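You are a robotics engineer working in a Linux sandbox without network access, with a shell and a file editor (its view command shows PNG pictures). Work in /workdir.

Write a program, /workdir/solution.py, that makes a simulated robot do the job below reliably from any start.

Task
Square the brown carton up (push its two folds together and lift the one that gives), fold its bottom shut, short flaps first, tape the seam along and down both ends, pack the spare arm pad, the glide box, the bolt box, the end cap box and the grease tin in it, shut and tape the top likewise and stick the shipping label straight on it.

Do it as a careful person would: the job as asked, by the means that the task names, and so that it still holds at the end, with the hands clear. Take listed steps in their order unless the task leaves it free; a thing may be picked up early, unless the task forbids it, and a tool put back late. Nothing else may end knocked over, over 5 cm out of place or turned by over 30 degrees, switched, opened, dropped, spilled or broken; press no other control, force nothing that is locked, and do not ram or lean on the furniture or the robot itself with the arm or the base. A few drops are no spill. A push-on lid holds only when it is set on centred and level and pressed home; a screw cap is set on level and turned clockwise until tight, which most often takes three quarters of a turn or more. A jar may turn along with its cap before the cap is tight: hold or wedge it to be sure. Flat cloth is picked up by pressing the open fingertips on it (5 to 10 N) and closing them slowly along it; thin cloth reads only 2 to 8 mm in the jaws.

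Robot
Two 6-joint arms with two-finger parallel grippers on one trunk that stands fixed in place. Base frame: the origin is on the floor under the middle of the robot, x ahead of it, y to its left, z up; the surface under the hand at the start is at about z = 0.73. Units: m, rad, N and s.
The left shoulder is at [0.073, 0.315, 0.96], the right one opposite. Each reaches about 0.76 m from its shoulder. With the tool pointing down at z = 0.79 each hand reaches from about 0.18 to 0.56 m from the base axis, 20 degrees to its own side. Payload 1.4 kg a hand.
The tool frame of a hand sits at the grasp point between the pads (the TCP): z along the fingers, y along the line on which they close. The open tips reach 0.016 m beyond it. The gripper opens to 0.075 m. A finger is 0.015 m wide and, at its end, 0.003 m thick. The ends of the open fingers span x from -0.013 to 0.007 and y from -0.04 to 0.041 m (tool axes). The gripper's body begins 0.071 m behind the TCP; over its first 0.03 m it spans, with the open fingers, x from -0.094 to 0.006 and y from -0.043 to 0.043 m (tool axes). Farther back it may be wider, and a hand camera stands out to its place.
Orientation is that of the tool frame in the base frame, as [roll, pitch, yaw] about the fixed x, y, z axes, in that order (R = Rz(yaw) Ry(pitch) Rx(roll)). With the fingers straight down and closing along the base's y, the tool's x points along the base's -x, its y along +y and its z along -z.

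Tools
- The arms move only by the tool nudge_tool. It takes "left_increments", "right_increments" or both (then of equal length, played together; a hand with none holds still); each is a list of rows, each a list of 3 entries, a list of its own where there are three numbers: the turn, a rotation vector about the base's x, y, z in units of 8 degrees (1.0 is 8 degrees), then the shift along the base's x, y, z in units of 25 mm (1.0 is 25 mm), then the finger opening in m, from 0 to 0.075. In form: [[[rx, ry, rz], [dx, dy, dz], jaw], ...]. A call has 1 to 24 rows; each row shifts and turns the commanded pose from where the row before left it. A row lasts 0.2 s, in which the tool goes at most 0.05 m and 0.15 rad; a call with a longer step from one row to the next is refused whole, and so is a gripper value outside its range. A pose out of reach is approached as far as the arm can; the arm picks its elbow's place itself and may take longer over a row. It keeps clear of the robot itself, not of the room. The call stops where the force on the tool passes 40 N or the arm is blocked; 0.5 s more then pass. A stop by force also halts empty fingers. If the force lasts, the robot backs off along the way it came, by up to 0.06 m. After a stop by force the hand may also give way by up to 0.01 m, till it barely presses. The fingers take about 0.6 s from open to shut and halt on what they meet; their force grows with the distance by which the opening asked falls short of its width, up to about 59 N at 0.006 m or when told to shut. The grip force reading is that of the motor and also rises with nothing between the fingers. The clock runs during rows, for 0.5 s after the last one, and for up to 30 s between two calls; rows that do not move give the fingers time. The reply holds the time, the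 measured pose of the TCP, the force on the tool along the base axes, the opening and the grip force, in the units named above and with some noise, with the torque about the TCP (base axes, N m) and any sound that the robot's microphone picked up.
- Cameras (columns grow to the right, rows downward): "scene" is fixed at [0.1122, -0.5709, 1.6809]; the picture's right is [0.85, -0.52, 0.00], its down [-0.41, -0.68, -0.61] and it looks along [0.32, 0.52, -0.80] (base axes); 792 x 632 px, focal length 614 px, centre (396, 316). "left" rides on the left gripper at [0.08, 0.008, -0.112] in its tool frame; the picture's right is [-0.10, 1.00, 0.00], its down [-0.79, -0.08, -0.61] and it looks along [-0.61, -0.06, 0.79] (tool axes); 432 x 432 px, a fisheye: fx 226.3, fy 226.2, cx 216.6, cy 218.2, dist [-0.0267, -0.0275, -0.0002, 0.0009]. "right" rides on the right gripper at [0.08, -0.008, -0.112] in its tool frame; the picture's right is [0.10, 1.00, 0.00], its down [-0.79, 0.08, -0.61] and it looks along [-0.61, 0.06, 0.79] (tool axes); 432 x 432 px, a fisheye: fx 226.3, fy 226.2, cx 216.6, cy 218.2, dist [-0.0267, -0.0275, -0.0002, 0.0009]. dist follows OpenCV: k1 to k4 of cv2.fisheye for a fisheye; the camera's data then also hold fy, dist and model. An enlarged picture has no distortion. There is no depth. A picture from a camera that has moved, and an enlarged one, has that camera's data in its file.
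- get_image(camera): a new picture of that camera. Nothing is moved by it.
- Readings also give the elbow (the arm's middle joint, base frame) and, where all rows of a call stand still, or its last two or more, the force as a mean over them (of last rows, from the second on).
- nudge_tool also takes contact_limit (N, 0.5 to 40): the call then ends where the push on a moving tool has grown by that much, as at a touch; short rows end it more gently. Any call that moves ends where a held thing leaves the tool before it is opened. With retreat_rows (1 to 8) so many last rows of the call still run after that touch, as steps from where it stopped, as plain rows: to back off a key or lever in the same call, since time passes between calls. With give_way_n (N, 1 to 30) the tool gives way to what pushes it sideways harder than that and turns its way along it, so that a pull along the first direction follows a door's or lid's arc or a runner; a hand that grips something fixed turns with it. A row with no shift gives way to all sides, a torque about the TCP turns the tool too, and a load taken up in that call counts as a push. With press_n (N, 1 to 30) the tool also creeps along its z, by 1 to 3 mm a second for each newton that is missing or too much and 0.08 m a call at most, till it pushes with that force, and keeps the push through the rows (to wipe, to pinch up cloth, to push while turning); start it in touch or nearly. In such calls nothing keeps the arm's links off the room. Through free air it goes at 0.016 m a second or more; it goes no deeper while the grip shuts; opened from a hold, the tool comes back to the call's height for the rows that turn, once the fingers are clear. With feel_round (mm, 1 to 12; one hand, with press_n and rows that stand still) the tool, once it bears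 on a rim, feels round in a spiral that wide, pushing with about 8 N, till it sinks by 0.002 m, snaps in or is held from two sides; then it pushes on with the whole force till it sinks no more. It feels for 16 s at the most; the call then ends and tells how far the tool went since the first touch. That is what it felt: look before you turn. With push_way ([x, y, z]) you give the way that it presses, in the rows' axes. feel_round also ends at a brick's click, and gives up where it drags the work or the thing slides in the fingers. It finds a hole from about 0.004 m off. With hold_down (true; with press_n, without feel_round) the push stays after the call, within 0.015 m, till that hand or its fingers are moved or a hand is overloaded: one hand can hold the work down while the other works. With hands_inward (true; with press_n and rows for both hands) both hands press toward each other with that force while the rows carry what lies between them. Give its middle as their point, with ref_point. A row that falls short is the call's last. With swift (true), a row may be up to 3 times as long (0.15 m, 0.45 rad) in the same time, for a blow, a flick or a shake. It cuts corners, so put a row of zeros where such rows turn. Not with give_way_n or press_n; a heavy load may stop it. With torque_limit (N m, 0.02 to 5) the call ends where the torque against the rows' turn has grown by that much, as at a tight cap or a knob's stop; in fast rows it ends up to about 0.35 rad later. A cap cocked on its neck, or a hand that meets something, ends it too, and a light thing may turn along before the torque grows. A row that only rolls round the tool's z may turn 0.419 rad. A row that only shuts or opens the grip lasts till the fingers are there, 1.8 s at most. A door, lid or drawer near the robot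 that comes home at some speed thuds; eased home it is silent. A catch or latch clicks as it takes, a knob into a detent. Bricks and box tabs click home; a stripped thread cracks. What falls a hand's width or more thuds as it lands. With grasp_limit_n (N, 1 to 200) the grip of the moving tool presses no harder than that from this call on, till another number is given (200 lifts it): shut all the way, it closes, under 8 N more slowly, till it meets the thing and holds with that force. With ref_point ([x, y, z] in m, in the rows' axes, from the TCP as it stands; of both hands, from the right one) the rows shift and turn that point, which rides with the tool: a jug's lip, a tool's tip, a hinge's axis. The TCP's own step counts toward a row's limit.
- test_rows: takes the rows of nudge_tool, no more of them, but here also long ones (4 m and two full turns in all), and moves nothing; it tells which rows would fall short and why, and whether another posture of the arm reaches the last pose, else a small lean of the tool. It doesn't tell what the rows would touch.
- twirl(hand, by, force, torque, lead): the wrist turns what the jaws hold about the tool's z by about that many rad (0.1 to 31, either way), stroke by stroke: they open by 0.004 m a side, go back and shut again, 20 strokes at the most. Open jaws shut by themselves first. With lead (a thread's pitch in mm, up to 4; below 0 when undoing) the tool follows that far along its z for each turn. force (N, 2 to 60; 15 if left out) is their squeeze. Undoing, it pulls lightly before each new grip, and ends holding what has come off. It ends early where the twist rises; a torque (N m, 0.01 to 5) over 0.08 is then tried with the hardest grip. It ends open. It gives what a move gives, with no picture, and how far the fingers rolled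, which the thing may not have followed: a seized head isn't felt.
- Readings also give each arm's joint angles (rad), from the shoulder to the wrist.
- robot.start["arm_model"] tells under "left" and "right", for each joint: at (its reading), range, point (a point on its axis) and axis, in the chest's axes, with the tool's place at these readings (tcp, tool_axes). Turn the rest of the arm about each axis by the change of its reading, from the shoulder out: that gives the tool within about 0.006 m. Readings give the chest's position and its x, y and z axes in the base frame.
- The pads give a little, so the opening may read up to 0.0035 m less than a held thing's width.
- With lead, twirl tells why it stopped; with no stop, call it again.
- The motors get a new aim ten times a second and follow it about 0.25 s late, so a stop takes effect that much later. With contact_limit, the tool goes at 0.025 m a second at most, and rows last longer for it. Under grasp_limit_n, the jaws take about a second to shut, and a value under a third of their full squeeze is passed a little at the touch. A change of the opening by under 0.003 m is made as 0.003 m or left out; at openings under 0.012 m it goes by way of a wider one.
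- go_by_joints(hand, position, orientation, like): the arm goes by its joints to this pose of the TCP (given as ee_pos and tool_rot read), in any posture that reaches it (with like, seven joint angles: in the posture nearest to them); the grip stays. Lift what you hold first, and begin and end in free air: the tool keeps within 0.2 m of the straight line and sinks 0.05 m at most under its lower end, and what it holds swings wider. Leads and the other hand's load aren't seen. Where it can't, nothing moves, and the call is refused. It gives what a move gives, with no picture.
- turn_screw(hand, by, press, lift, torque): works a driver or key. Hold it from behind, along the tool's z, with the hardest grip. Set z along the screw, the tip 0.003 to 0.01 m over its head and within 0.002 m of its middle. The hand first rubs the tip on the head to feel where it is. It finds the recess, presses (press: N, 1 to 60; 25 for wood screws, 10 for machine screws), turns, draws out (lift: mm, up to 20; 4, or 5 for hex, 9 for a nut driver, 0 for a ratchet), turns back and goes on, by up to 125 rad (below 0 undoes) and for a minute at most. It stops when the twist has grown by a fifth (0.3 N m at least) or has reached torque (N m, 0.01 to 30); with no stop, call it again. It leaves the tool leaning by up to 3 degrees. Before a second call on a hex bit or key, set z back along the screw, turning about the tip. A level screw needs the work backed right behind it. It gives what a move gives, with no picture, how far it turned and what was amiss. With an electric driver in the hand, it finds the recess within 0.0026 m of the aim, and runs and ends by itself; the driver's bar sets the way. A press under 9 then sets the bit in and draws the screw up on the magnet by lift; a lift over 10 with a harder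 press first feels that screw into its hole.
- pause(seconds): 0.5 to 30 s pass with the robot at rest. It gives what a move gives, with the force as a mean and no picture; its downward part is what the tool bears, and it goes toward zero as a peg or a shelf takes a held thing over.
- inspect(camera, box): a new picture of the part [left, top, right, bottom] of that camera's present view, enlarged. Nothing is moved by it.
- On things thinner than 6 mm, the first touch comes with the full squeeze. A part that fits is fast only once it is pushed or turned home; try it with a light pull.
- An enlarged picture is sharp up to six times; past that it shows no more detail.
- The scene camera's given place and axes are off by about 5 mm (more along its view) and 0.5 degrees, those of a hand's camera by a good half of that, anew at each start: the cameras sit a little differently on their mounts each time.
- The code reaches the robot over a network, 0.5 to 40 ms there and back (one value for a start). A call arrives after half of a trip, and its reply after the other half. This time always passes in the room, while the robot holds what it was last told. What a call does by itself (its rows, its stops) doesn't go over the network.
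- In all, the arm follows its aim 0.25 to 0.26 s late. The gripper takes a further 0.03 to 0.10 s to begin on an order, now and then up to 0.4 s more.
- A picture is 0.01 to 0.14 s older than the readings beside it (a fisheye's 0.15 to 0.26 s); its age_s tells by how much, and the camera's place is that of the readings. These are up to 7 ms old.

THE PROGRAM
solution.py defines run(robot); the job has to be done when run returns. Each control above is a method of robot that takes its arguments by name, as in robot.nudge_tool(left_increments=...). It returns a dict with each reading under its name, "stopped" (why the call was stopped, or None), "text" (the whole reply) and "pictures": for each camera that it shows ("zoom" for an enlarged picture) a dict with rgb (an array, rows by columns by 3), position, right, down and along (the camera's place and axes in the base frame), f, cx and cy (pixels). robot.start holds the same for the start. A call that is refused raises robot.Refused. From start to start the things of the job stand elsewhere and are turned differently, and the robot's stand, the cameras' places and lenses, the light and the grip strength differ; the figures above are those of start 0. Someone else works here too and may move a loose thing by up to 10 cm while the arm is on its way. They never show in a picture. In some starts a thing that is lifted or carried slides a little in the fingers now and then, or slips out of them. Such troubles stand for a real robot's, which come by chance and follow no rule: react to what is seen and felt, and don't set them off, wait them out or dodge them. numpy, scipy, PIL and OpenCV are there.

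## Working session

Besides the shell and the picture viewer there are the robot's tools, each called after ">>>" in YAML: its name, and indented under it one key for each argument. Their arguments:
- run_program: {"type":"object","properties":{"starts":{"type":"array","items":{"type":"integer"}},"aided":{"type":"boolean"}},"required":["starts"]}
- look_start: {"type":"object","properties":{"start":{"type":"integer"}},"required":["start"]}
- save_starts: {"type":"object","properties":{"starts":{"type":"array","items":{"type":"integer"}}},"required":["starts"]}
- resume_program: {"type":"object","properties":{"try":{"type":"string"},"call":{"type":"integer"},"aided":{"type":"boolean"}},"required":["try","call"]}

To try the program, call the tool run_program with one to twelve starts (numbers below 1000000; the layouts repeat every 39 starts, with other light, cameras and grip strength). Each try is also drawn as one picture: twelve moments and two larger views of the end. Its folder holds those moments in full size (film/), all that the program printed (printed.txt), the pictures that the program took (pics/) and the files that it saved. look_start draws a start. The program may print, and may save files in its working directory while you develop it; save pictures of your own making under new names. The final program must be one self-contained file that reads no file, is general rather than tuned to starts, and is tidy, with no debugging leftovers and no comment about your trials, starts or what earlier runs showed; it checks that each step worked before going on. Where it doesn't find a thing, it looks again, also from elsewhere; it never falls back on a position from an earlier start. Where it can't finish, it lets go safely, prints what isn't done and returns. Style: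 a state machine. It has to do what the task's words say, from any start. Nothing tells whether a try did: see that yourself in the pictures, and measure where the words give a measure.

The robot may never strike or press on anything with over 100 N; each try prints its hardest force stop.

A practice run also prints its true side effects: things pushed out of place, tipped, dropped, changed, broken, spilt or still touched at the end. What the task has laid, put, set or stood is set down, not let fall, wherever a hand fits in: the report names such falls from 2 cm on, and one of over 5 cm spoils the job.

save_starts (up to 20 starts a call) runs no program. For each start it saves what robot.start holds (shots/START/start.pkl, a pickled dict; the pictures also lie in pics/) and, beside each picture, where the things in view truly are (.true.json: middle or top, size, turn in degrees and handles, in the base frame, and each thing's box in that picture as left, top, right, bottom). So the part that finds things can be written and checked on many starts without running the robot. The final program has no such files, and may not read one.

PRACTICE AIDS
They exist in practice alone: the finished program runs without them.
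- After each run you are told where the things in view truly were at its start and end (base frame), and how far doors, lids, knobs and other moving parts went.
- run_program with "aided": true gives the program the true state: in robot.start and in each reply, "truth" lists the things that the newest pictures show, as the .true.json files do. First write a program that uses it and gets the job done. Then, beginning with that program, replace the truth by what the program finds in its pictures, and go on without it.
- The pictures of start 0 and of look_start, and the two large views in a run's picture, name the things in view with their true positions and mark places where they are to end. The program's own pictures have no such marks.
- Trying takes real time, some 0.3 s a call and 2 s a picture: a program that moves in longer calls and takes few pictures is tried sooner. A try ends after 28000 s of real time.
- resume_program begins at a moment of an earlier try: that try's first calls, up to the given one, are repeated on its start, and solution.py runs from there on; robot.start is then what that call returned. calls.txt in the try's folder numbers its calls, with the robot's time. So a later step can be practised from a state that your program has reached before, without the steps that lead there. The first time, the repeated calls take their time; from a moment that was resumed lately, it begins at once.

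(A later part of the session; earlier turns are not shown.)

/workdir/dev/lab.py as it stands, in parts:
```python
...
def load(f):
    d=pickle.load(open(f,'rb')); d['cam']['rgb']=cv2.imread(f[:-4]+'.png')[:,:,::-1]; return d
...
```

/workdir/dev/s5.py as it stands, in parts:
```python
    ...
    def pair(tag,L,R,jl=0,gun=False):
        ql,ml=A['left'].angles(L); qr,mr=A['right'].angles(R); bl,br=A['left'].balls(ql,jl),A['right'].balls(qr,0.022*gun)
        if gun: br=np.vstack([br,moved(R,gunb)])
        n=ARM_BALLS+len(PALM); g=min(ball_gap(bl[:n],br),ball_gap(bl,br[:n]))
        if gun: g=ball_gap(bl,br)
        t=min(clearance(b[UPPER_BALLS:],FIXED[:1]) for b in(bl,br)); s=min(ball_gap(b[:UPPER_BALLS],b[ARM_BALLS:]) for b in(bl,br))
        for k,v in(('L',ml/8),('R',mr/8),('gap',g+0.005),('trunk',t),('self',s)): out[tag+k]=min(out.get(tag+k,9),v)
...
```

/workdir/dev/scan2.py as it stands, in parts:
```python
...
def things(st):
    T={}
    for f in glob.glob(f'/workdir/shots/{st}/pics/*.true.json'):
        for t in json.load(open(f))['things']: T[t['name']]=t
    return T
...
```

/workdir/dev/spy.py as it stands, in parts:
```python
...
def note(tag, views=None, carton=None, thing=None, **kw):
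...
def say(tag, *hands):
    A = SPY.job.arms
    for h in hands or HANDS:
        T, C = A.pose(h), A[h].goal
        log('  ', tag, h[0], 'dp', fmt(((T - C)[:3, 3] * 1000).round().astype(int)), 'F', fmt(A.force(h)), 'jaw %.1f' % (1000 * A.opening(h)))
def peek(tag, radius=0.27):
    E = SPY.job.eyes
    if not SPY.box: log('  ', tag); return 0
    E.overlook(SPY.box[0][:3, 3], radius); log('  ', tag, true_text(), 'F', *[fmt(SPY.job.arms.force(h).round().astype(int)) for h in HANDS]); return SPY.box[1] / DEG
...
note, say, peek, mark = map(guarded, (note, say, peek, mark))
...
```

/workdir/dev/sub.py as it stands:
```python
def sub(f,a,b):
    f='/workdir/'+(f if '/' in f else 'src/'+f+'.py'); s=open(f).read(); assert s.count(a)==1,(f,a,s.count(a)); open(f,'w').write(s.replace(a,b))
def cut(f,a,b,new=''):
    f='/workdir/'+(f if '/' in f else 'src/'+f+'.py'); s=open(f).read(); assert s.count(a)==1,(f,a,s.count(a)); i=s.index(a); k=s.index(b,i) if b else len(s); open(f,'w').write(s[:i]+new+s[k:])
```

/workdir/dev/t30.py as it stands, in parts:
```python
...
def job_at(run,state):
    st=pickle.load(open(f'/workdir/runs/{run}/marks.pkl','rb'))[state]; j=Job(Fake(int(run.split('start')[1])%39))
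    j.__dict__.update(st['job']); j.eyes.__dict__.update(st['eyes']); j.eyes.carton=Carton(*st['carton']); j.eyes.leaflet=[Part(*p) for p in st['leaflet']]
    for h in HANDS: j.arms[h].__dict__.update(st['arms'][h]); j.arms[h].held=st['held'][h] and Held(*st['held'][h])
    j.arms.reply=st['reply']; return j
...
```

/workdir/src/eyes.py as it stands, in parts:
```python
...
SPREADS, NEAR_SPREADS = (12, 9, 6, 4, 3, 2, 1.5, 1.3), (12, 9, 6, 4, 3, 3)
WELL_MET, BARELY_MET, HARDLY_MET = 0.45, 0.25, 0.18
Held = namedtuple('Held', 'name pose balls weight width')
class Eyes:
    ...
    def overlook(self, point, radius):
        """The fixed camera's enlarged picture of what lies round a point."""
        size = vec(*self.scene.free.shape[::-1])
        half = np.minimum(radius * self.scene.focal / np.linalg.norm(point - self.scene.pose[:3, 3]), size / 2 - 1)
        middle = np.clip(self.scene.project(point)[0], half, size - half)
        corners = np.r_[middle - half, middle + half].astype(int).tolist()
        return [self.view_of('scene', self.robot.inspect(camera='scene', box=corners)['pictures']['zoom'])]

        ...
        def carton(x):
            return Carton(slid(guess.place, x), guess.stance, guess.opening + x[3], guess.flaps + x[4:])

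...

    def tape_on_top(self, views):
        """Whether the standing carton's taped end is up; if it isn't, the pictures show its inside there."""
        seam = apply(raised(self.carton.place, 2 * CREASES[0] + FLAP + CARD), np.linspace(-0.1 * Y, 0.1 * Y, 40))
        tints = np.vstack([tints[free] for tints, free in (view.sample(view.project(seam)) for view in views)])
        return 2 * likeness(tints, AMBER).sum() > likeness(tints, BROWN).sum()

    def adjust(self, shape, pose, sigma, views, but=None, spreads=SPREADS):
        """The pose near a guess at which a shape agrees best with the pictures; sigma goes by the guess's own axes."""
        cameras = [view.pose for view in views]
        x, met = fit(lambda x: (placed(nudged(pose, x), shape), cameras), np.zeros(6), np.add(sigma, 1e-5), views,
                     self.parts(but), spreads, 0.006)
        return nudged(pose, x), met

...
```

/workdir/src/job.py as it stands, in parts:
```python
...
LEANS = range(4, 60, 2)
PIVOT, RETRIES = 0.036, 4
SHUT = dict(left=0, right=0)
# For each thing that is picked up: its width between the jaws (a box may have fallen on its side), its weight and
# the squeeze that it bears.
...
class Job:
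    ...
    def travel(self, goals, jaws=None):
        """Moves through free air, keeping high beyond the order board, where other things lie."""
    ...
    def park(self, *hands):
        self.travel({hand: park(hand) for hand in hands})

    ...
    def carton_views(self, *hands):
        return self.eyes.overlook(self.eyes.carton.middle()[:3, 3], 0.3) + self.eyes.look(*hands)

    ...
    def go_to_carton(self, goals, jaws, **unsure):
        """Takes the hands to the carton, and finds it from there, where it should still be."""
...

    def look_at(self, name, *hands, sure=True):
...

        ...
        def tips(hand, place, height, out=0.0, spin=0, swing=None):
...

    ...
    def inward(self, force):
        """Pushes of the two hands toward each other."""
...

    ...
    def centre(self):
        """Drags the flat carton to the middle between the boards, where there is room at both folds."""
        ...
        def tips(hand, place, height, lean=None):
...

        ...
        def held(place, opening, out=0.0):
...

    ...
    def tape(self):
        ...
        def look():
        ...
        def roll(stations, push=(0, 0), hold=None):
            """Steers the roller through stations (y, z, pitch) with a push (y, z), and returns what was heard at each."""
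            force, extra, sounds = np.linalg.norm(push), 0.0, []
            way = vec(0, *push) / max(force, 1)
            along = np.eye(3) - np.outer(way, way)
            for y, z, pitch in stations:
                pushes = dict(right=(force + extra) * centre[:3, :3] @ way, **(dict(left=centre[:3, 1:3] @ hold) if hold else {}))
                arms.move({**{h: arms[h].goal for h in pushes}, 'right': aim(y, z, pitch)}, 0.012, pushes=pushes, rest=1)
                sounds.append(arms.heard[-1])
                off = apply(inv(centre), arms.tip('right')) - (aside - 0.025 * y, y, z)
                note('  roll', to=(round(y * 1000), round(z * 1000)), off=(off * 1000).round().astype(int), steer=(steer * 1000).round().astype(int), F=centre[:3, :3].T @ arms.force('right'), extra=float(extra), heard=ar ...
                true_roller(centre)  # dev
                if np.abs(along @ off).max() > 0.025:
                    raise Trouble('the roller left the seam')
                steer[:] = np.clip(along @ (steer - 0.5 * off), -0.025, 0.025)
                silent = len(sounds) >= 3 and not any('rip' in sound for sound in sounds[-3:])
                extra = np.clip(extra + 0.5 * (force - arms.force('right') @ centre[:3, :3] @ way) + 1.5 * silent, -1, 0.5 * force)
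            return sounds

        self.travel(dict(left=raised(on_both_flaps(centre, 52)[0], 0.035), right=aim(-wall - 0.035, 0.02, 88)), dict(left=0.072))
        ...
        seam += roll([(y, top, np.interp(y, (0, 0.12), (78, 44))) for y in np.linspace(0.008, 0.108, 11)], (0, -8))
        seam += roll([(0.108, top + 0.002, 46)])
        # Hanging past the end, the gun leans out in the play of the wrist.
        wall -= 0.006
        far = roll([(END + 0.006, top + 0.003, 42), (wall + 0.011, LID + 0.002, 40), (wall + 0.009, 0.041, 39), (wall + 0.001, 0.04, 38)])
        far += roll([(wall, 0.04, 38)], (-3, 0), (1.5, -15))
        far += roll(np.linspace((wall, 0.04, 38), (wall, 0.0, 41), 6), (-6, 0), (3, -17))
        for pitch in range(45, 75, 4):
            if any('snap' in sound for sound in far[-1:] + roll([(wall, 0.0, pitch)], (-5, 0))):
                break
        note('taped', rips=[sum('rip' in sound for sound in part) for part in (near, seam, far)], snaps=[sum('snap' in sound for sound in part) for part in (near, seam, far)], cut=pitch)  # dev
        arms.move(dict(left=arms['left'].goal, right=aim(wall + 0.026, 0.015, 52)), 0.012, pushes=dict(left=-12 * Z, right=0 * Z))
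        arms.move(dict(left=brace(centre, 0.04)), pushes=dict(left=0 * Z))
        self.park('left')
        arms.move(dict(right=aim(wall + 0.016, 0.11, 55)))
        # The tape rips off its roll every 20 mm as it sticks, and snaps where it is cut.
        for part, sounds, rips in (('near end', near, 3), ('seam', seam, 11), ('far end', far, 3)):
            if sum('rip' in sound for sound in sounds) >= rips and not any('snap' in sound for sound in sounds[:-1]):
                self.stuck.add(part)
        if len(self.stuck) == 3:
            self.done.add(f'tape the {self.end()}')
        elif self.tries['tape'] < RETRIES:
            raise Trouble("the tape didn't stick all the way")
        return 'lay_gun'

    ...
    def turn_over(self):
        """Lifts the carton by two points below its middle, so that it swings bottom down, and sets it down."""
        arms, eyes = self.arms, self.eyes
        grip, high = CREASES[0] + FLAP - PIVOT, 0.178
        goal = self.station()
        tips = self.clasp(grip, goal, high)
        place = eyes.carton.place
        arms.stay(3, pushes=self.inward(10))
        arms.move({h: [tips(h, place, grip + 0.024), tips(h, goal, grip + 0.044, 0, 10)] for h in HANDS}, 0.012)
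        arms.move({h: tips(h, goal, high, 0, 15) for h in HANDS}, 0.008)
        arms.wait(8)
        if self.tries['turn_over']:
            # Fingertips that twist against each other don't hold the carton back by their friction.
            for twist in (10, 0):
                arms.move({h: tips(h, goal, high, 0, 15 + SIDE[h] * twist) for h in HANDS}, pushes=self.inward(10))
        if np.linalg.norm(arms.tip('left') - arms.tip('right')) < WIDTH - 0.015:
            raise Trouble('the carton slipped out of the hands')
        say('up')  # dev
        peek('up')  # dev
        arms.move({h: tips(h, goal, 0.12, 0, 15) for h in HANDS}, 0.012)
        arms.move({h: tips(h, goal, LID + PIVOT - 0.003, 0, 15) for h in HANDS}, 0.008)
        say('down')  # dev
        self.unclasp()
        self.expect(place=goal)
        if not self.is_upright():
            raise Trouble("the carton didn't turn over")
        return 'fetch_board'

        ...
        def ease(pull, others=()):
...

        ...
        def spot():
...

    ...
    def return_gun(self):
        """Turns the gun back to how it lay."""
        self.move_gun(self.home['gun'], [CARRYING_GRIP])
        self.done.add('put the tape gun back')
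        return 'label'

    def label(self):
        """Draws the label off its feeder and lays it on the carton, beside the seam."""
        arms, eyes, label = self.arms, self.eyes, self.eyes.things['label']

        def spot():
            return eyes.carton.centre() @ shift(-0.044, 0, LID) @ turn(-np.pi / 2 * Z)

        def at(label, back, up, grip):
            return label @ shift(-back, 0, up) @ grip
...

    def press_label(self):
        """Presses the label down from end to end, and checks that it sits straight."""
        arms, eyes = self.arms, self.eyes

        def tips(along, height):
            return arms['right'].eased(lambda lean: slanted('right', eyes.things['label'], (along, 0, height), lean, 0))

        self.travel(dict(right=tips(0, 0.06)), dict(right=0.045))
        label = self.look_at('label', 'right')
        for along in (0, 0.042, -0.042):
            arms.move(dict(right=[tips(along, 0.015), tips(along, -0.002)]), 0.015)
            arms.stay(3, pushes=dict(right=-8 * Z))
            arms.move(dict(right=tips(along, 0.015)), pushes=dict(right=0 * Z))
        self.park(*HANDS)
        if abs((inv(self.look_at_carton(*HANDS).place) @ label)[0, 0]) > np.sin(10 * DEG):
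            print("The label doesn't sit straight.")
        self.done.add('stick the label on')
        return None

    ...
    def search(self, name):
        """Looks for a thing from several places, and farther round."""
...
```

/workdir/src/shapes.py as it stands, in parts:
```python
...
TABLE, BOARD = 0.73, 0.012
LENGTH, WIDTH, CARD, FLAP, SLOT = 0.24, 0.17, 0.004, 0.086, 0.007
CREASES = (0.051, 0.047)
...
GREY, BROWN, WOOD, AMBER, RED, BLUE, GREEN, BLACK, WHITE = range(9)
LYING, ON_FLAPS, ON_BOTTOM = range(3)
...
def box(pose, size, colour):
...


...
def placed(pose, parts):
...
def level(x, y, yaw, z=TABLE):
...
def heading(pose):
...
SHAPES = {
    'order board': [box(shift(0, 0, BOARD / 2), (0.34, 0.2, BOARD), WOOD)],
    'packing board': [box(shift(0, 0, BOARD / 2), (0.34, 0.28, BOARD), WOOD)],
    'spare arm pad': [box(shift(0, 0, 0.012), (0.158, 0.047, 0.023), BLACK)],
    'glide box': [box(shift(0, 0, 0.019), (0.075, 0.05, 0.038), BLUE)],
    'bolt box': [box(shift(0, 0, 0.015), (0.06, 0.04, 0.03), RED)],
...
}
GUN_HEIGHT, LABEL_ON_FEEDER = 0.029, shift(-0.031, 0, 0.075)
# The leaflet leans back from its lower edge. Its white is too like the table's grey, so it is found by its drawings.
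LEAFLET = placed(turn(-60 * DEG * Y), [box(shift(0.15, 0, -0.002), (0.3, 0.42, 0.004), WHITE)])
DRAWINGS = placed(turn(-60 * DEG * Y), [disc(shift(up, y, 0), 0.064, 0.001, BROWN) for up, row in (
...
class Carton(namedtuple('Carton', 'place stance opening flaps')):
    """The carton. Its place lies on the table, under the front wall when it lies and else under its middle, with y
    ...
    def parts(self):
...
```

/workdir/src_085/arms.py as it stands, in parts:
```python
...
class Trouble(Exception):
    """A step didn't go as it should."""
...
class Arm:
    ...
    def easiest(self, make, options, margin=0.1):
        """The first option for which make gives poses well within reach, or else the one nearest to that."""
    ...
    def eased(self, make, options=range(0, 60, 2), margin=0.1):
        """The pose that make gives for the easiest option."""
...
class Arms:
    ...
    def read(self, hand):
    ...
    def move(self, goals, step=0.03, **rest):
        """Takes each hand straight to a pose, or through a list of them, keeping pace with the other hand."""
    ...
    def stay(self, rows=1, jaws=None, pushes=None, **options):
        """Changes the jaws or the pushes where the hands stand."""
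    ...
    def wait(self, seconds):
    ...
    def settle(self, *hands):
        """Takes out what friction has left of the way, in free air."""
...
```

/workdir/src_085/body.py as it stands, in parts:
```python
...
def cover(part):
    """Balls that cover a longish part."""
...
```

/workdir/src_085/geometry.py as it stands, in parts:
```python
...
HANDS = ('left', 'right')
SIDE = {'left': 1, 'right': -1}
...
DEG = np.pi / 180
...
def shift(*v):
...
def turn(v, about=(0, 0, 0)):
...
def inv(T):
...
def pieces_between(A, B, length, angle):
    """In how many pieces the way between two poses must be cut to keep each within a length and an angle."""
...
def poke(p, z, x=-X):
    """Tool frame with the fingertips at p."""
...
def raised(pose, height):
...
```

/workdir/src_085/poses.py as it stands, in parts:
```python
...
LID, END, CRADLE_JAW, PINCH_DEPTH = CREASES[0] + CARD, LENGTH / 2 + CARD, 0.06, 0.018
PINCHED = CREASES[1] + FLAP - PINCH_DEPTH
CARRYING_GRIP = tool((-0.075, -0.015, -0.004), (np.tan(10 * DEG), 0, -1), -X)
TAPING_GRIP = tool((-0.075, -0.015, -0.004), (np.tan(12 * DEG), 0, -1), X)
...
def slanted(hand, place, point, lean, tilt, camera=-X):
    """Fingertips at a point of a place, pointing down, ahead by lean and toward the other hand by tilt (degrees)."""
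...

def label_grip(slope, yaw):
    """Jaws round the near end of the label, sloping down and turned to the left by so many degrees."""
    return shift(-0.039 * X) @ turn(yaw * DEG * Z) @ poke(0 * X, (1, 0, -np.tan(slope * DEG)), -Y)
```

View /workdir/view/m.png

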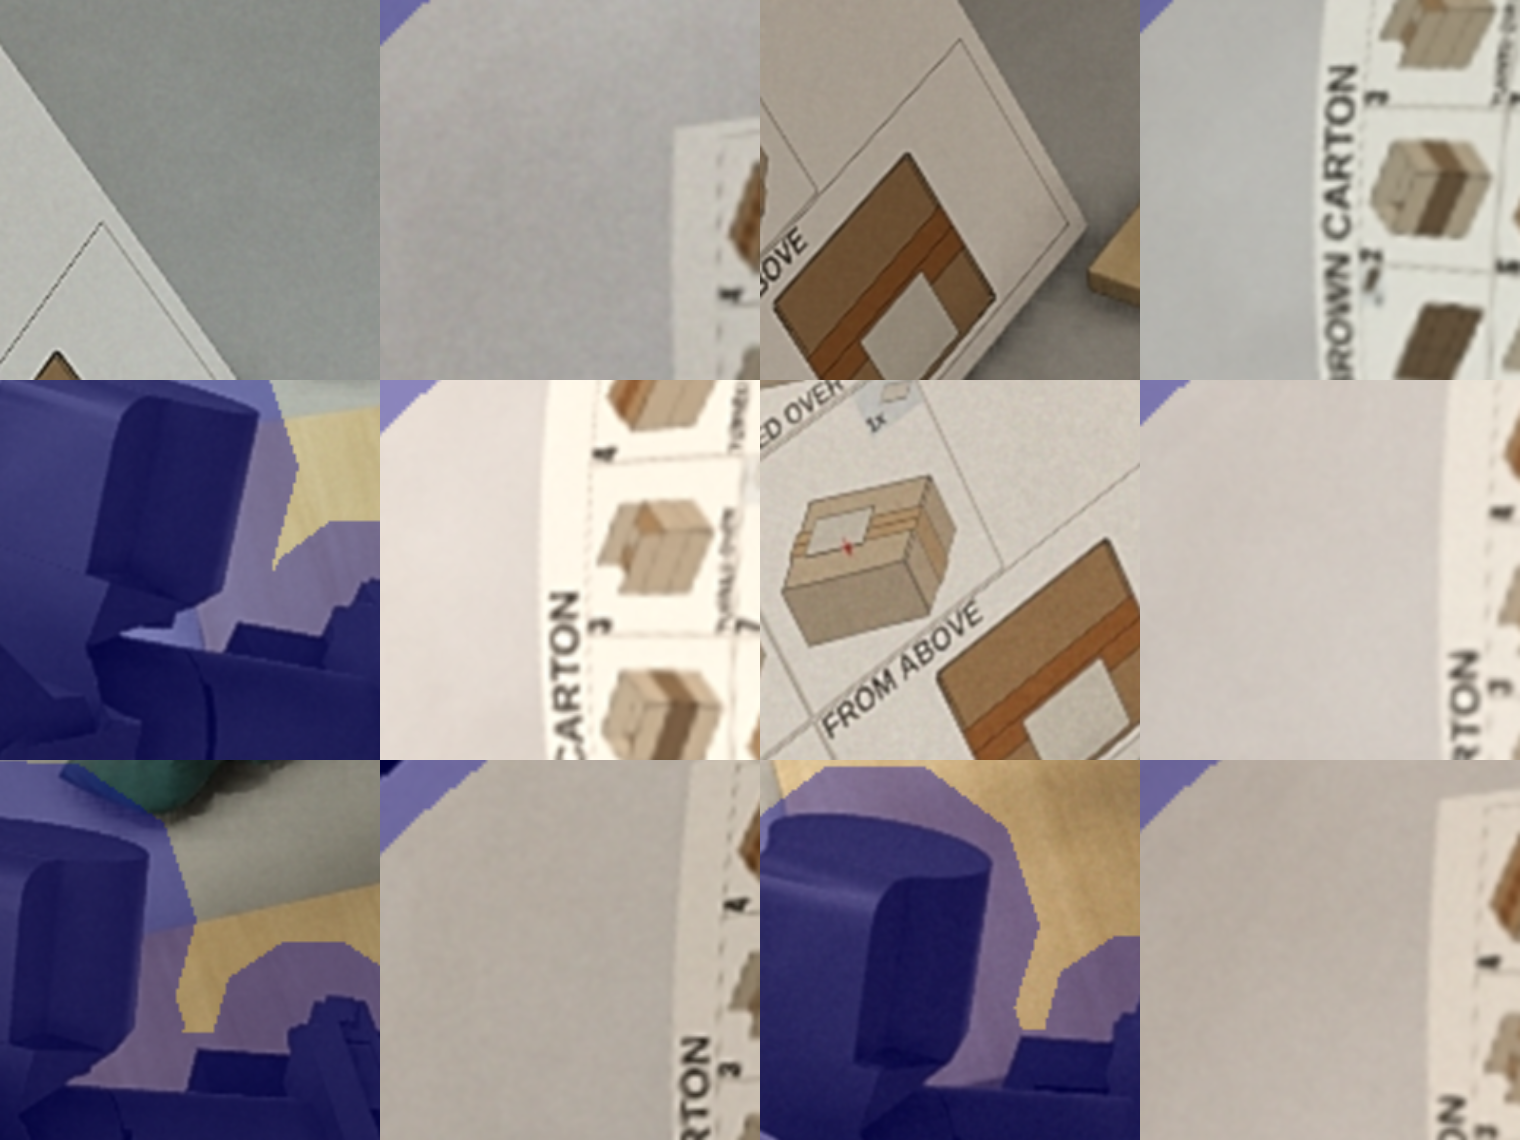

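```bash
cd /workdir; cat > dev/t41.py <<'E'
__name__='x'
exec(open('/workdir/dev/t30.py').read())
np.set_printoptions(precision=2,suppress=True,linewidth=200)
def g(s,y): return shift(-0.039*X)@turn(s*DEG*Y)@turn(y*DEG*Z)@poke(0*X,X,-Y)
for R in sorted(glob.glob('/workdir/runs/08[356]_start*')):
    try: st=pickle.load(open(R+'/marks.pkl','rb'))['label']
    except KeyError: continue
    j=job_at(R[14:],'label'); a=j.arms['right']; lab=j.eyes.things['label']; spot=j.eyes.carton.centre()@shift(-0.044,0,LID)@turn(-np.pi/2*Z)
    print(R[14:],lab[:2,3],'%.0f'%(heading(lab)/DEG),spot[:2,3],'%.0f'%(heading(spot)/DEG))
    for y in (8,0,-8,-16,-24):
        print('   ',y,np.array([a.ease(lab@shift(-0.045,0,0.01)@g(s,y)) for s in (12,20,28,36,44)]),np.array([a.ease(spot@shift(-0.04,0,0.01)@g(s,y)) for s in (12,20,28,36)]))
E
python3 dev/t41.py | head -50
```

```text
083_start19 [ 0.48 -0.36] -17 [ 0.48 -0.  ] 11
    8 [-0.79 -0.35  0.02  0.13  0.24] [-0.04  0.04  0.17  0.3 ]
    0 [-0.6  -0.16  0.07  0.2   0.31] [-0.03  0.06  0.19  0.29]
    -8 [-0.39  0.03  0.13  0.26  0.39] [-0.    0.09  0.21  0.29]
    -16 [-0.16  0.11  0.21  0.33  0.43] [0.04 0.14 0.23 0.3 ]
    -24 [0.1  0.22 0.31 0.37 0.45] [0.1  0.2  0.26 0.32]
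083_start9 [ 0.57 -0.4 ] -2 [0.48 0.01] 7
    8 [-0.34  0.02  0.25  0.28  0.26] [-0.08  0.02  0.16  0.26]
    0 [-0.37 -0.02  0.26  0.34  0.33] [-0.06  0.05  0.17  0.25]
    -8 [-0.35 -0.02  0.28  0.39  0.4 ] [-0.03  0.09  0.18  0.25]
    -16 [-0.3   0.01  0.31  0.42  0.45] [0.03 0.14 0.2  0.27]
    -24 [-0.23  0.08  0.37  0.46  0.51] [0.13 0.19 0.23 0.29]
085_start17 [ 0.51 -0.47] -6 [ 0.49 -0.02] 10
    8 [-0.3   0.05  0.15  0.19  0.17] [-0.01  0.06  0.18  0.31]
    0 [-0.38 -0.01  0.15  0.27  0.25] [0.   0.08 0.2  0.32]
    -8 [-0.4  -0.05  0.17  0.28  0.32] [0.03 0.11 0.23 0.32]
    -16 [-0.37 -0.05  0.2   0.3   0.38] [0.07 0.16 0.26 0.33]
    -24 [-0.31 -0.01  0.25  0.34  0.44] [0.13 0.22 0.3  0.36]
085_start5 [ 0.53 -0.52] -0 [ 0.48 -0.08] 3
    8 [ 0.06  0.1   0.01 -0.05 -0.08] [-0.05  0.03  0.16  0.29]
    0 [-0.09  0.13  0.11  0.06  0.02] [-0.03  0.06  0.19  0.31]
    -8 [-0.19  0.14  0.18  0.13  0.1 ] [0.01 0.11 0.23 0.32]
    -16 [-0.24  0.06  0.22  0.2   0.16] [0.07 0.17 0.28 0.35]
    -24 [-0.26  0.02  0.25  0.24  0.21] [0.16 0.26 0.33 0.38]
086_start11 [ 0.53 -0.55] 4 [ 0.48 -0.1 ] 3
    8 [ 0.12 -0.04 -0.14 -0.21 -0.25] [-0.02  0.05  0.18  0.31]
    0 [ 0.14  0.08 -0.02 -0.09 -0.13] [0.01 0.09 0.21 0.33]
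    -8 [ 0.01  0.15  0.07  0.   -0.04] [0.04 0.13 0.25 0.35]
    -16 [-0.08  0.21  0.13  0.07  0.02] [0.1  0.19 0.3  0.38]
    -24 [-0.12  0.13  0.18  0.12  0.08] [0.18 0.27 0.36 0.41]
086_start4 [ 0.54 -0.51] 5 [ 0.48 -0.09] 3
    8 [ 0.14 -0.01 -0.11 -0.17 -0.21] [-0.01  0.06  0.18  0.31]
    0 [ 0.05  0.09  0.   -0.06 -0.1 ] [0.01 0.09 0.21 0.33]
    -8 [-0.06  0.16  0.09  0.03 -0.02] [0.05 0.13 0.25 0.35]
    -16 [-0.13  0.15  0.14  0.09  0.05] [0.1  0.19 0.3  0.38]
    -24 [-0.17  0.09  0.19  0.14  0.1 ] [0.18 0.28 0.36 0.41]
086_start42 [ 0.58 -0.47] -0 [ 0.48 -0.05] 7
    8 [-0.01  0.28  0.22  0.17  0.14] [-0.06  0.02  0.16  0.29]
    0 [-0.09  0.23  0.28  0.24  0.22] [-0.04  0.05  0.18  0.29]
    -8 [-0.13  0.17  0.33  0.3   0.28] [-0.01  0.09  0.21  0.3 ]
    -16 [-0.14  0.15  0.37  0.35  0.33] [0.04 0.14 0.24 0.31]
    -24 [-0.12  0.15  0.41  0.39  0.38] [0.12 0.22 0.28 0.34]
086_start51 [ 0.48 -0.54] 7 [ 0.48 -0.1 ] 2
    8 [-0.13 -0.32 -0.41 -0.45 -0.45] [-0.1   0.    0.14  0.27]
    0 [-0.07 -0.09 -0.2  -0.27 -0.3 ] [-0.07  0.04  0.17  0.27]
    -8 [-0.11 -0.02 -0.05 -0.13 -0.18] [-0.03  0.08  0.2   0.28]
    -16 [-0.29 -0.03  0.05 -0.02 -0.08] [0.03 0.15 0.24 0.3 ]
    -24 [-0.4  -0.11  0.05  0.06 -0.  ] [0.13 0.22 0.28 0.34]
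086_start55 [ 0.59 -0.56] 2 [ 0.48 -0.1 ] 4
    8 [ 0.23  0.09 -0.01 -0.07 -0.11] [-0.1   0.    0.14  0.27]
```

```bash
cd /workdir; dev/g 086_start49 '== turn_over' 220 | head -24; for r in 4 8 7 11 42 51 55; do grep -h " up T\| down T" runs/086_start$r/log.txt | head -2 | cut -c1-150; done
```

```text
324 == turn_over t=457
328 carton met [0.47] at 0.441 -0.045 58 open 87 flaps 92/90/92/90 err [ 0.8 -0.3 0.6] 0.9 tilt -0 open 87.9 bot 90/93/90/91
336    up l dp [ -2 -10 7] F [-5.7 -5.7 0.3] jaw 0.0
336    up r dp [-2 4 1] F [5.4 5.6 0.6] jaw 0.0
337    up T[0.433 -0.074 0.931] a[-0.50 0.65 -0.57] b42 tilt 55 open 87.8 bot 90/92/90/90 F [-6 -6 0] [5 6 1]
339    down l dp [ 2 -14 17] F [-6.4 -4.6 -0.3] jaw 0.0
339    down r dp [-4 7 17] F [ 7.8 9.3 -4.5] jaw 0.0
344 carton met [0.21 0.16 0.21 0.18] at 0.434 -0.063 43 open 87 flaps -0/-0/0/-0 err [ -5. 15.4 -70.4] -86.9 tilt 88 open 87.9 bot 90/91/90/90
345    TROUBLE turn_over can't make out the carton T[0.439 -0.078 0.853] a[-0.65 0.76 -0.00] b130 tilt 88 open 87.9 bot 90/91/90/90 F [ 0 -1 -1] [-1 0 0]
345 == recover t=489
354 carton met [0.31 0.27 0.27 0.21] at 0.397 -0.022 40 open 87 flaps 0/-0/0/0 err [-42.4 56.3 -70. ] -84.7 tilt 88 open 87.9 bot 90/91/90/90
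354 carton met [0.33 0.27] at 0.395 -0.019 40 flaps 1/-1/-0/1 err [-44.3 59.5 -70. ] -85.3 tilt 88 open 87.9 bot 90/91/90/90
354 == fetch_board t=505
357 find met [0.57 0.60] order board at 0.508 0.246 0.729 -15 err -1.6 4.0 -1.3 mm 0.8 deg
357 find met [0.45] spare arm pad at 0.602 0.225 0.742 -106 err 0.8 9.0 -0.4 mm 0.0 deg
357 find met [0.65] glide box at 0.407 0.314 0.742 75 err -2.7 2.6 -0.3 mm 0.5 deg
357 find met [0.71] bolt box at 0.499 0.295 0.742 -106 err -3.0 4.6 -0.2 mm -0.2 deg
357 find met [0.91] end cap box at 0.381 0.222 0.742 -16 err -2.6 2.6 -0.1 mm 0.2 deg
357 find met [0.82] grease tin at 0.483 0.201 0.742 -15 err -3.7 4.8 -0.2 mm -89.1 deg
361 carton met [0.23 0.24] at 0.432 -0.064 42 flaps 1/-2/0/1 err [ -7.3 14.3 -70.5] -88.9 tilt 88 open 87.9 bot 90/91/90/90
362    TROUBLE fetch_board can't make out the carton T[0.439 -0.078 0.854] a[-0.65 0.76 0.00] b131 tilt 88 open 87.9 bot 90/91/90/90 F [0 1 1] [ 2 3 -2]
362 == recover t=517
371 carton met [0.33 0.25] at 0.394 -0.018 39 flaps 1/-0/-0/1 err [-45. 59.9 -70. ] -85.4 tilt 88 open 87.9 bot 90/91/90/90
371 == fetch_board t=531
334    up T[0.422 -0.064 0.877] a[-0.34 0.39 0.86] b-135 tilt 31 open 88.2 bot 90/91/90/94 top 0/0/1/-0 F [-5 -5 0] [5 6 1]
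754    down T[0.477 -0.053 0.782] a[0.00 0.00 1.00] b-87 tilt -0 open 88.6 bot 90/90/90/90 top 90/90/90/94 F [ 1 -1 -4] [1 0 0]
339    up T[0.418 -0.061 0.870] a[-0.23 0.29 0.93] b-134 tilt 22 open 88.0 bot 90/90/90/91 top 1/0/1/0 F [-6 -4 2] [6 6 0]
817    down T[0.478 -0.048 0.782] a[-0.00 -0.00 1.00] b-84 tilt 0 open 88.6 bot 90/90/90/90 top 90/91/90/94 F [ 1 -1 -4] [2 0 1]
398    up T[0.427 -0.068 0.859] a[-0.24 0.26 0.94] b-136 tilt 20 open 87.8 bot 90/91/90/95 top 1/-0/0/0 F [-6 -4 2] [ 6 6 -1]
852    down T[0.482 -0.060 0.782] a[-0.00 -0.00 1.00] b-85 tilt 0 open 88.6 bot 90/90/90/90 top 90/91/90/94 F [ 1 0 -5] [ 1 0 -1]
337    up T[0.414 -0.054 0.876] a[-0.01 -0.00 1.00] b-134 tilt 0 open 88.1 bot 90/91/90/91 top 1/-0/0/-0 F [-5 -5 0] [5 6 1]
756    down T[0.479 -0.060 0.782] a[0.00 0.00 1.00] b-87 tilt -0 open 88.6 bot 90/90/90/90 top 90/91/90/94 F [ 0 -1 -1] [0 0 1]
334    up T[0.414 -0.016 0.872] a[0.05 -0.06 1.00] b-133 tilt -5 open 88.0 bot 90/90/90/91 top 1/0/1/0 F [-5 -5 -1] [4 4 1]
781    down T[0.477 -0.010 0.782] a[-0.00 -0.00 1.00] b-83 tilt 0 open 88.6 bot 90/90/90/90 top 90/91/90/94 F [ 1 0 -5] [2 0 0]
387    up T[0.414 -0.054 0.874] a[-0.05 0.02 1.00] b-136 tilt 3 open 88.6 bot 90/92/90/95 top 0/0/0/0 F [-5 -6 -1] [5 5 1]
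837    down T[0.478 -0.061 0.782] a[0.00 0.00 1.00] b-88 tilt -0 open 88.9 bot 90/90/90/90 top 90/91/90/94 F [ 1 -1 -6] [ 2 0 -1]
334    up T[0.404 -0.043 0.865] a[0.21 -0.23 0.95] b-134 tilt -18 open 87.7 bot 90/90/90/90 top 1/0/0/0 F [-5 -6 0] [5 4 2]
1269    down T[0.480 -0.057 0.782] a[0.00 0.00 1.00] b-85 tilt -0 open 88.5 bot 90/90/90/90 top 90/91/90/94 F [ 1 -1 -4] [-1 0 0]
```

```bash
cd /workdir; cp -r src src_086; cat dev/sub.py; sed -n 67,117p src/shapes.py; grep -n "def cover" -A10 src/*.py; grep -n "def turn" -A5 src/geometry.py
```

```text
def sub(f,a,b):
    f='/workdir/'+(f if '/' in f else 'src/'+f+'.py'); s=open(f).read(); assert s.count(a)==1,(f,a,s.count(a)); open(f,'w').write(s.replace(a,b))
def cut(f,a,b,new=''):
    f='/workdir/'+(f if '/' in f else 'src/'+f+'.py'); s=open(f).read(); assert s.count(a)==1,(f,a,s.count(a)); i=s.index(a); k=s.index(b,i) if b else len(s); open(f,'w').write(s[:i]+new+s[k:])

def wall_frames(opening):
    """The frames of the front, left, back and right wall: x along the tube, y along the wall, z inward.

    They are given from the tube's middle, with y toward the left wall and z toward the back wall."""
    rise = WIDTH * vec(0, -np.cos(opening), np.sin(opening))
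    corners = np.array([-LENGTH * Y - rise, LENGTH * Y - rise, LENGTH * Y + rise, -LENGTH * Y + rise]) / 2
    frames = []
    for a, b in zip(corners, np.roll(corners, -1, 0)):
        along = unit(b - a)
        inward = vec(0, -along[2], along[1])
        frames.append(frame(np.column_stack([X, along, inward]), (a + b) / 2 - inward * CARD / 2))
    return frames


class Carton(namedtuple('Carton', 'place stance opening flaps')):
    """The carton. Its place lies on the table, under the front wall when it lies and else under its middle, with y
    along the long walls. The flaps' angles are those of the end that faces the robot or faces up."""

    def middle(self):
        if self.stance == LYING:
            return self.place @ shift(0, 0, CARD / 2) @ inv(wall_frames(self.opening)[0])
        height = CREASES[0] + (FLAP if self.stance == ON_FLAPS else CARD / 2)
        return self.place @ shift(0, 0, height) @ turn(np.pi / 2 * Y)

    def centre(self):
        """The standing carton's middle, with z up."""
        return raised(self.place, self.middle()[2, 3] - TABLE)

    def parts(self):
        parts, far_end = [], np.pi / 2 if self.stance == ON_BOTTOM else 0.0
        for i, wall in enumerate(wall_frames(self.opening)):
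            span, crease = (LENGTH, WIDTH)[i % 2], CREASES[i % 2]
            parts.append(box(wall, (2 * crease, span, CARD), BROWN))
            for end, angle in ((-1, self.flaps[i]), (1, far_end)):
                hinge = wall @ shift(end * crease * X) @ turn(-end * angle * Y)
                parts.append(box(hinge @ shift(end * FLAP / 2 * X), (FLAP, span - SLOT, CARD), BROWN))
        return placed(self.middle(), parts)


def clearance(balls, parts):
    """The least gap between any of the balls and any of the parts."""
    if not parts:
        return 1.0
    poses, half = np.array([part.pose for part in parts]), np.array([part.half for part in parts])
    local = np.einsum('pji,pbj->pbi', poses[:, :3, :3], balls[:, :3] - poses[:, None, :3, 3])
    beyond = np.abs(local) - half[:, None]
    discs = np.array([part.disc for part in parts])
    beyond[discs, :, 0] = np.hypot(local[discs, :, 0], local[discs, :, 1]) - half[discs, :1]
    beyond[discs, :, 1] = -1
    return (np.linalg.norm(np.maximum(beyond, 0), axis=2) + np.minimum(beyond.max(2), 0) - balls[:, 3]).min()
src/body.py:17:def cover(part):
src/body.py-18-    """Balls that cover a longish part."""
src/body.py-19-    reach = (part.half[0] - 0.6 * part.half[1]) * X
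src/body.py-20-    return moved(part.pose, chain(-reach, reach, 1.1 * part.half[1], 2 + int(part.half[0] / part.half[1])))
src/body.py-21-
src/body.py-22-
src/body.py-23-def moved(pose, balls):
src/body.py-24-    return np.column_stack([apply(pose, balls[:, :3]), balls[:, 3]])
src/body.py-25-
src/body.py-26-
src/body.py-27-PALM = np.vstack([chain((-0.044, 0, -0.166), (-0.044, 0, -0.11), 0.035, 3),
47:def turn(v, about=(0, 0, 0)):
48-    R = rot(v)
49-    return frame(R, np.asarray(about) - R @ about)
50-
51-
52-def inv(T):
```

```bash
cd /workdir; cat > /tmp/e.py <<'E'
exec(open('/workdir/dev/sub.py').read())
cut('poses','def label_grip(slope, yaw):',None,'''def bent_up(label, back, up, slope):
    """The plane of the label's pinched end, drawn back and up from where the label lies and sloping by so many degrees."""
    return label @ shift(-back, 0, up) @ turn(slope * DEG * Y, LABEL_END)
''')
sub('poses',"PINCHED = CREASES[1] + FLAP - PINCH_DEPTH\n","PINCHED, LABEL_END = CREASES[1] + FLAP - PINCH_DEPTH, -0.039 * X\n")
sub('shapes',"GUN_HEIGHT, LABEL_ON_FEEDER = 0.029, shift(-0.031, 0, 0.075)\n","GUN_HEIGHT, LABEL_ON_FEEDER = 0.029, shift(-0.031, 0, 0.075)\nLABEL_AHEAD = [box(shift(0.019 * X), (0.076, 0.076, 0.001), WHITE)]\n")
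sub('job',"        return 'label'\n","        return 'draw_label'\n")
cut('job','    def label(self):','    def press_label(self):','''    def draw_label(self):
        """Pinches the label's free end and draws it off its feeder."""
        arms, eyes, label = self.arms, self.eyes, self.eyes.things['label']
        ways = [(slope, turn(yaw * DEG * Z, LABEL_END) @ poke(LABEL_END, X, -Y))
                for slope in (20, 28, 36, 44) for yaw in (-16, -8, -24, 0, -32, 8)]
        slope, grip = arms['right'].easiest(lambda way: bent_up(label, 0.045, 0.01, way[0]) @ way[1], ways)

        def at(back, up):
            return bent_up(label, back, up, slope) @ grip

        self.travel(dict(right=at(0.045, 0.02)), dict(right=0.03))
        label = self.look_at('label', 'right')
        for back in (0.03, 0.0):
            arms.move(dict(right=at(back, 0)), 0.01)
            arms.settle('right')
        arms.stay(5, jaws=dict(right=0), grasp_limit_n=20)
        say('pinch slope %d' % slope, 'right')  # dev
        arms.move(dict(right=[at(0.02, 0.02), at(0.04, 0.045)]), 0.008)
        arms.move(dict(right=at(0.04, 0.11)))
        views = eyes.overlook(label[:3, 3], 0.2) + eyes.look('right')
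        if eyes.adjust(SHAPES['label'], label, (0.005, 0.005, 0, 0, 0, 0.05), views, 'label')[1] > WELL_MET:
            raise Trouble('the jaws missed the label')
        self.home['label'] = bent_up(label, 0, 0.01, slope)
        arms['right'].held = Held('label', inv(grip), cover(SHAPES['label'][0]), 0, 0)
        return 'lay_label'

    def lay_label(self):
        """Lays the label on the carton beside the seam, and lets go of it once the other hand holds it down."""
        arms, eyes, right = self.arms, self.eyes, self.arms['right']

        def spot():
            return eyes.carton.centre() @ shift(-0.044, 0, LID) @ turn(-np.pi / 2 * Z)

        def at(back, up):
            return right.eased(lambda slope: bent_up(aim, back, up, slope) @ inv(right.held.pose), (20, 24, 28, 32), 0.07)

        def tip(aside, up):
            return arms['left'].eased(lambda lean: slanted('left', spot(), (0.03, aside, up), lean, 40, Y))

        aim = spot()
        self.go_to_carton(dict(left=tip(0.06, 0.07), right=at(0, 0.095)), SHUT)
        aim = spot()
        for tries_left in (2, 1, 0):
            arms.move(dict(right=at(-0.015, 0.06)), 0.015)
            arms.settle('right')
            peek('over', 0.15)  # dev
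            arms.move(dict(right=[at(-0.005, 0.03), at(0, 0.007)]), 0.008)
            views = eyes.overlook(aim[:3, 3], 0.15) + eyes.look('left')
            label, met = eyes.adjust(LABEL_AHEAD, spot(), (0.012, 0.012, 0.002, 0, 0, 0.12), views, 'label', NEAR_SPREADS)
            note('laid', met=met, thing=('label', label), views=views, off=(inv(spot()) @ label)[:3, 3] * 1000, turn=heading(inv(spot()) @ label) / DEG)  # dev
            if met < BARELY_MET or pieces_between(label, spot(), LABEL_SLACK, 4 * DEG) == 1 or not tries_left:
                break
            arms.move(dict(right=[at(-0.005, 0.03), at(-0.015, 0.06)]), 0.008)
            aim = spot() @ inv(level(*label[:2, 3], heading(label), aim[2, 3])) @ aim
        arms.move(dict(left=[tip(0, 0.03), tip(0, 0.012), tip(0, -0.002)]), 0.015)
        arms.stay(3, pushes=dict(left=-6 * Z))
        peek('tacked', 0.15)  # dev
        away = [at(0.03, 0.01), at(0.04, 0.06)]
        eyes.things['label'], right.held = spot(), None
        arms.stay(3, jaws=dict(right=0.008))
        arms.move(dict(right=away), 0.008)
        peek('let go', 0.15)  # dev
        arms.move(dict(left=[tip(0, 0.015), tip(0.03, 0.07)]), pushes=dict(left=0 * Z))
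        self.park('left')
        return 'press_label'

''')
sub('job',"PIVOT, RETRIES = 0.036, 4\n","PIVOT, RETRIES = 0.036, 4\nLABEL_SLACK = 0.012  # dev\n")
# tape sounds
sub('job',"with a push (y, z), and returns what was heard at each.\"\"\"","with a push (y, z). Returns what was heard, a letter\n            for each sound: the tape rips (r) off its roll every 20 mm as it sticks, and snaps (s) where it is cut.\"\"\"")
sub('job',"                sounds.append(arms.heard[-1])\n","                sounds.append(''.join(word[0] for word in re.findall('rip|snap', arms.heard[-1])))\n")
sub('job',"not any('rip' in sound for sound in sounds[-3:])","not any(sounds[-3:])")
sub('job',"            return sounds\n","            return ''.join(sounds)\n")
cut('job',"            if any('snap' in sound for sound in far[-1:]","        arms.move(dict(left=arms['left'].goal, right=aim(wall + 0.026",'''            if not far.endswith('s'):
                far += roll([(wall, 0.0, pitch)], (-5, 0))
        note('taped', near=near, seam=seam, far=far)  # dev
''')
cut('job',"        # The tape rips off its roll every 20 mm","        if len(self.stuck) == 3:",'''        self.stuck |= {pattern for pattern, sounds in (('r{3}$', near), ('^r{11,}$', seam), ('^r{3}', far)) if re.search(pattern, sounds)}
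''')
# swing
cut('job',"        arms.wait(8)\n","        if np.linalg.norm(arms.tip('left')",'''        for twist in (10, 10, 15, 0):
            arms.wait(4)
            if eyes.lean(raised(goal, high), LID + PIVOT, self.carton_views(*HANDS)) < SWUNG * DEG or not twist:
                break
            # Fingertips that twist against each other don't hold the carton back by their friction.
            arms.move({h: [tips(h, goal, high, 0, 15 + SIDE[h] * by) for by in (twist, 0)] for h in HANDS}, pushes=self.inward(10))
''')
sub('job',"LABEL_SLACK = 0.012  # dev\n","LABEL_SLACK = 0.012  # dev\nSWUNG = 33  # dev\n")
sub('eyes',"    def tape_on_top(self, views):",'''    def lean(self, pivot, height, views):
        """How far from upright the carton is that hangs at a pivot, so high over its taped bottom."""
        shape = Carton(shift(0, 0, TABLE - height), ON_BOTTOM, np.pi / 2, np.zeros(4)).parts()
        shape = placed(shift(0, 0, -TABLE), shape)
        found = [self.adjust(shape, pivot @ turn(a * DEG * X), (0.005, 0.01, 0.01, 0.15, 0.04, 0.05), views, 'carton')
                 for a in range(-130, 31, 20)]
        pose, met = max(found, key=lambda pair: pair[1])
        note('lean', met=[m for _, m in found], leans=[np.arccos(p[2, 2]) / DEG for p, _ in found], best=np.arccos(pose[2, 2]) / DEG, at=(inv(pivot) @ pose)[:3, 3] * 1000, carton=self.carton, views=views)  # dev
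        return np.arccos(pose[2, 2])

    def tape_on_top(self, views):''')
sub('eyes','''        shape = Carton(shift(0, 0, TABLE - height), ON_BOTTOM, np.pi / 2, np.zeros(4)).parts()
        shape = placed(shift(0, 0, -TABLE), shape)
''','''        shape = Carton(shift(-height * Z), ON_BOTTOM, np.pi / 2, np.zeros(4)).parts()
''')
E
python3 /tmp/e.py; grep -n "heard" src/*.py | cut -c1-120; sed -n 41,64p dev/spy.py | cut -c1-260; cat dev/build.py | head -40
```

```text
src/arms.py:162:        self.heard = []
src/arms.py:172:        self.heard.append(str(self.reply.get('heard') or ''))
src/job.py:607:            """Steers the roller through stations (y, z, pitch) with a push (y, z). Returns what was hear
src/job.py:615:                sounds.append(''.join(word[0] for word in re.findall('rip|snap', arms.heard[-1])))
src/job.py:617:                note('  roll', to=(round(y * 1000), round(z * 1000)), off=(off * 1000).round().astype(int
def note(tag, views=None, carton=None, thing=None, **kw):
    text = ' '.join(k + ' ' + fmt(v) for k, v in kw.items())
    if tag == 'survey' and SPY.box:
        E = SPY.job.eyes; SPY.gauge = E.carton.middle() @ inv(SPY.box[0]); SPY.gauge = slid(np.eye(4), (*SPY.gauge[:2, 3], heading(SPY.gauge)))
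        text += ' gauge ' + off(E.carton.middle(), SPY.box[0]); P = _true_poses(SPY.truth.values())
        text += ''.join(' | %s %.0f %.0f %.0f' % (n[:5], *((E.things[n] - SPY.gauge @ P[n])[:2, 3] * 1000), 0 if 'tin' in n else ((heading(E.things[n]) - heading(SPY.gauge @ P[n])) / DEG + 90) % 180 - 90) for n in P)
    if carton:
        M = carton.middle(); text += ' at %.3f %.3f %.0f open %.0f flaps %s' % (*carton.place[:2, 3], heading(carton.place) / DEG, carton.opening / DEG, '/'.join('%.0f' % a for a in carton.flaps / DEG))
        if SPY.box:
            K = SPY.gauge @ SPY.box[0]; text += ' err %s %.1f ' % (fmt((M - K)[:3, 3] * 1000), ((np.arctan2(M[1, 1], M[0, 1]) - np.arctan2(K[1, 1], K[0, 1])) / DEG + 90) % 180 - 90) + true_text()[true_text().index('tilt'):]
    if thing:
        name, pose = thing; P = _true_poses(SPY.truth.values()); text += ' ' + name + ' at %.3f %.3f %.3f %.0f' % (*pose[:3, 3], heading(pose) / DEG) + (' err ' + fmt(off(pose, SPY.gauge @ P[name])) if name in P else '')
    log(tag, text)
    if views:
        pickle.dump(dict(state=state_of(), found=carton and tuple(carton), thing=thing, views=[(v.camera, v.call, v.meta, v.reply) for v in views]), open('n%04d_%s.pkl' % (SPY.n, tag.replace(' ', '_')), 'wb'))
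def say(tag, *hands):
    A = SPY.job.arms
    for h in hands or HANDS:
        T, C = A.pose(h), A[h].goal
        log('  ', tag, h[0], 'dp', fmt(((T - C)[:3, 3] * 1000).round().astype(int)), 'F', fmt(A.force(h)), 'jaw %.1f' % (1000 * A.opening(h)))
def peek(tag, radius=0.27):
    E = SPY.job.eyes
    if not SPY.box: log('  ', tag); return 0
    E.overlook(SPY.box[0][:3, 3], radius); log('  ', tag, true_text(), 'F', *[fmt(SPY.job.arms.force(h).round().astype(int)) for h in HANDS]); return SPY.box[1] / DEG
"""build.py final | build.py [stop=STATE] [resume=RUN:STATE] [NAME=python] [extra=file]"""
import sys,glob,pickle,base64,os
R='/workdir/'; args=dict(a.split('=',1) for a in sys.argv[1:] if '=' in a)
src=''.join(open(R+'src/%s.py'%f).read() for f in('head','geometry','shapes','body','vision','arms','eyes','poses','job') if os.path.exists(R+'src/%s.py'%f))
if 'final' in sys.argv: src=''.join(l for l in src.splitlines(True) if not l.rstrip().endswith('# dev'))
else:
    src+=open(R+'dev/common.py').read()+open(R+'dev/spy.py').read()+'STOP=%r\nSTATE=None\n'%args.pop('stop',None)
    if 'resume' in args:
        run,name=args.pop('resume').split(':'); run=glob.glob(R+'runs/%s*'%run)[0]; st=pickle.load(open(run+'/marks.pkl','rb'))[name]
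        src+='STATE=pickle.loads(base64.b64decode(%r))\n'%base64.b64encode(pickle.dumps(st)); src+='array=np.array;METAS=%r\n'%{c:{k:v for k,v in p.items() if k!='rgb'}|{'shape':p['rgb'].shape} for c,p in pickle.load(open(R+'shots/%s/start.pkl'%run.split('start')[-1],'rb'))['pictures'].items()}; print('resume',os.path.basename(run),'call',st['n'])
    if 'extra' in args: src+=open(args.pop('extra')).read()
    src+=''.join('%s=%s\n'%kv for kv in args.items())
compile(src,'solution.py','exec'); open(R+'solution.py','w').write(src)
```

>>> save_starts:
  starts: [49,51,55,42]

```text
shots/49: start.pkl, pics/000_scene.true.json, pics/000_right.true.json, pics/000_left.true.json
shots/51: start.pkl, pics/000_scene.true.json, pics/000_right.true.json, pics/000_left.true.json
shots/55: start.pkl, pics/000_scene.true.json, pics/000_right.true.json, pics/000_left.true.json
shots/42: start.pkl, pics/000_scene.true.json, pics/000_right.true.json, pics/000_left.true.json
```

```bash
cd /workdir; python3 dev/build.py resume=086_start49:turn_over stop=fetch_board
```

```text
resume 086_start49 call 324
```

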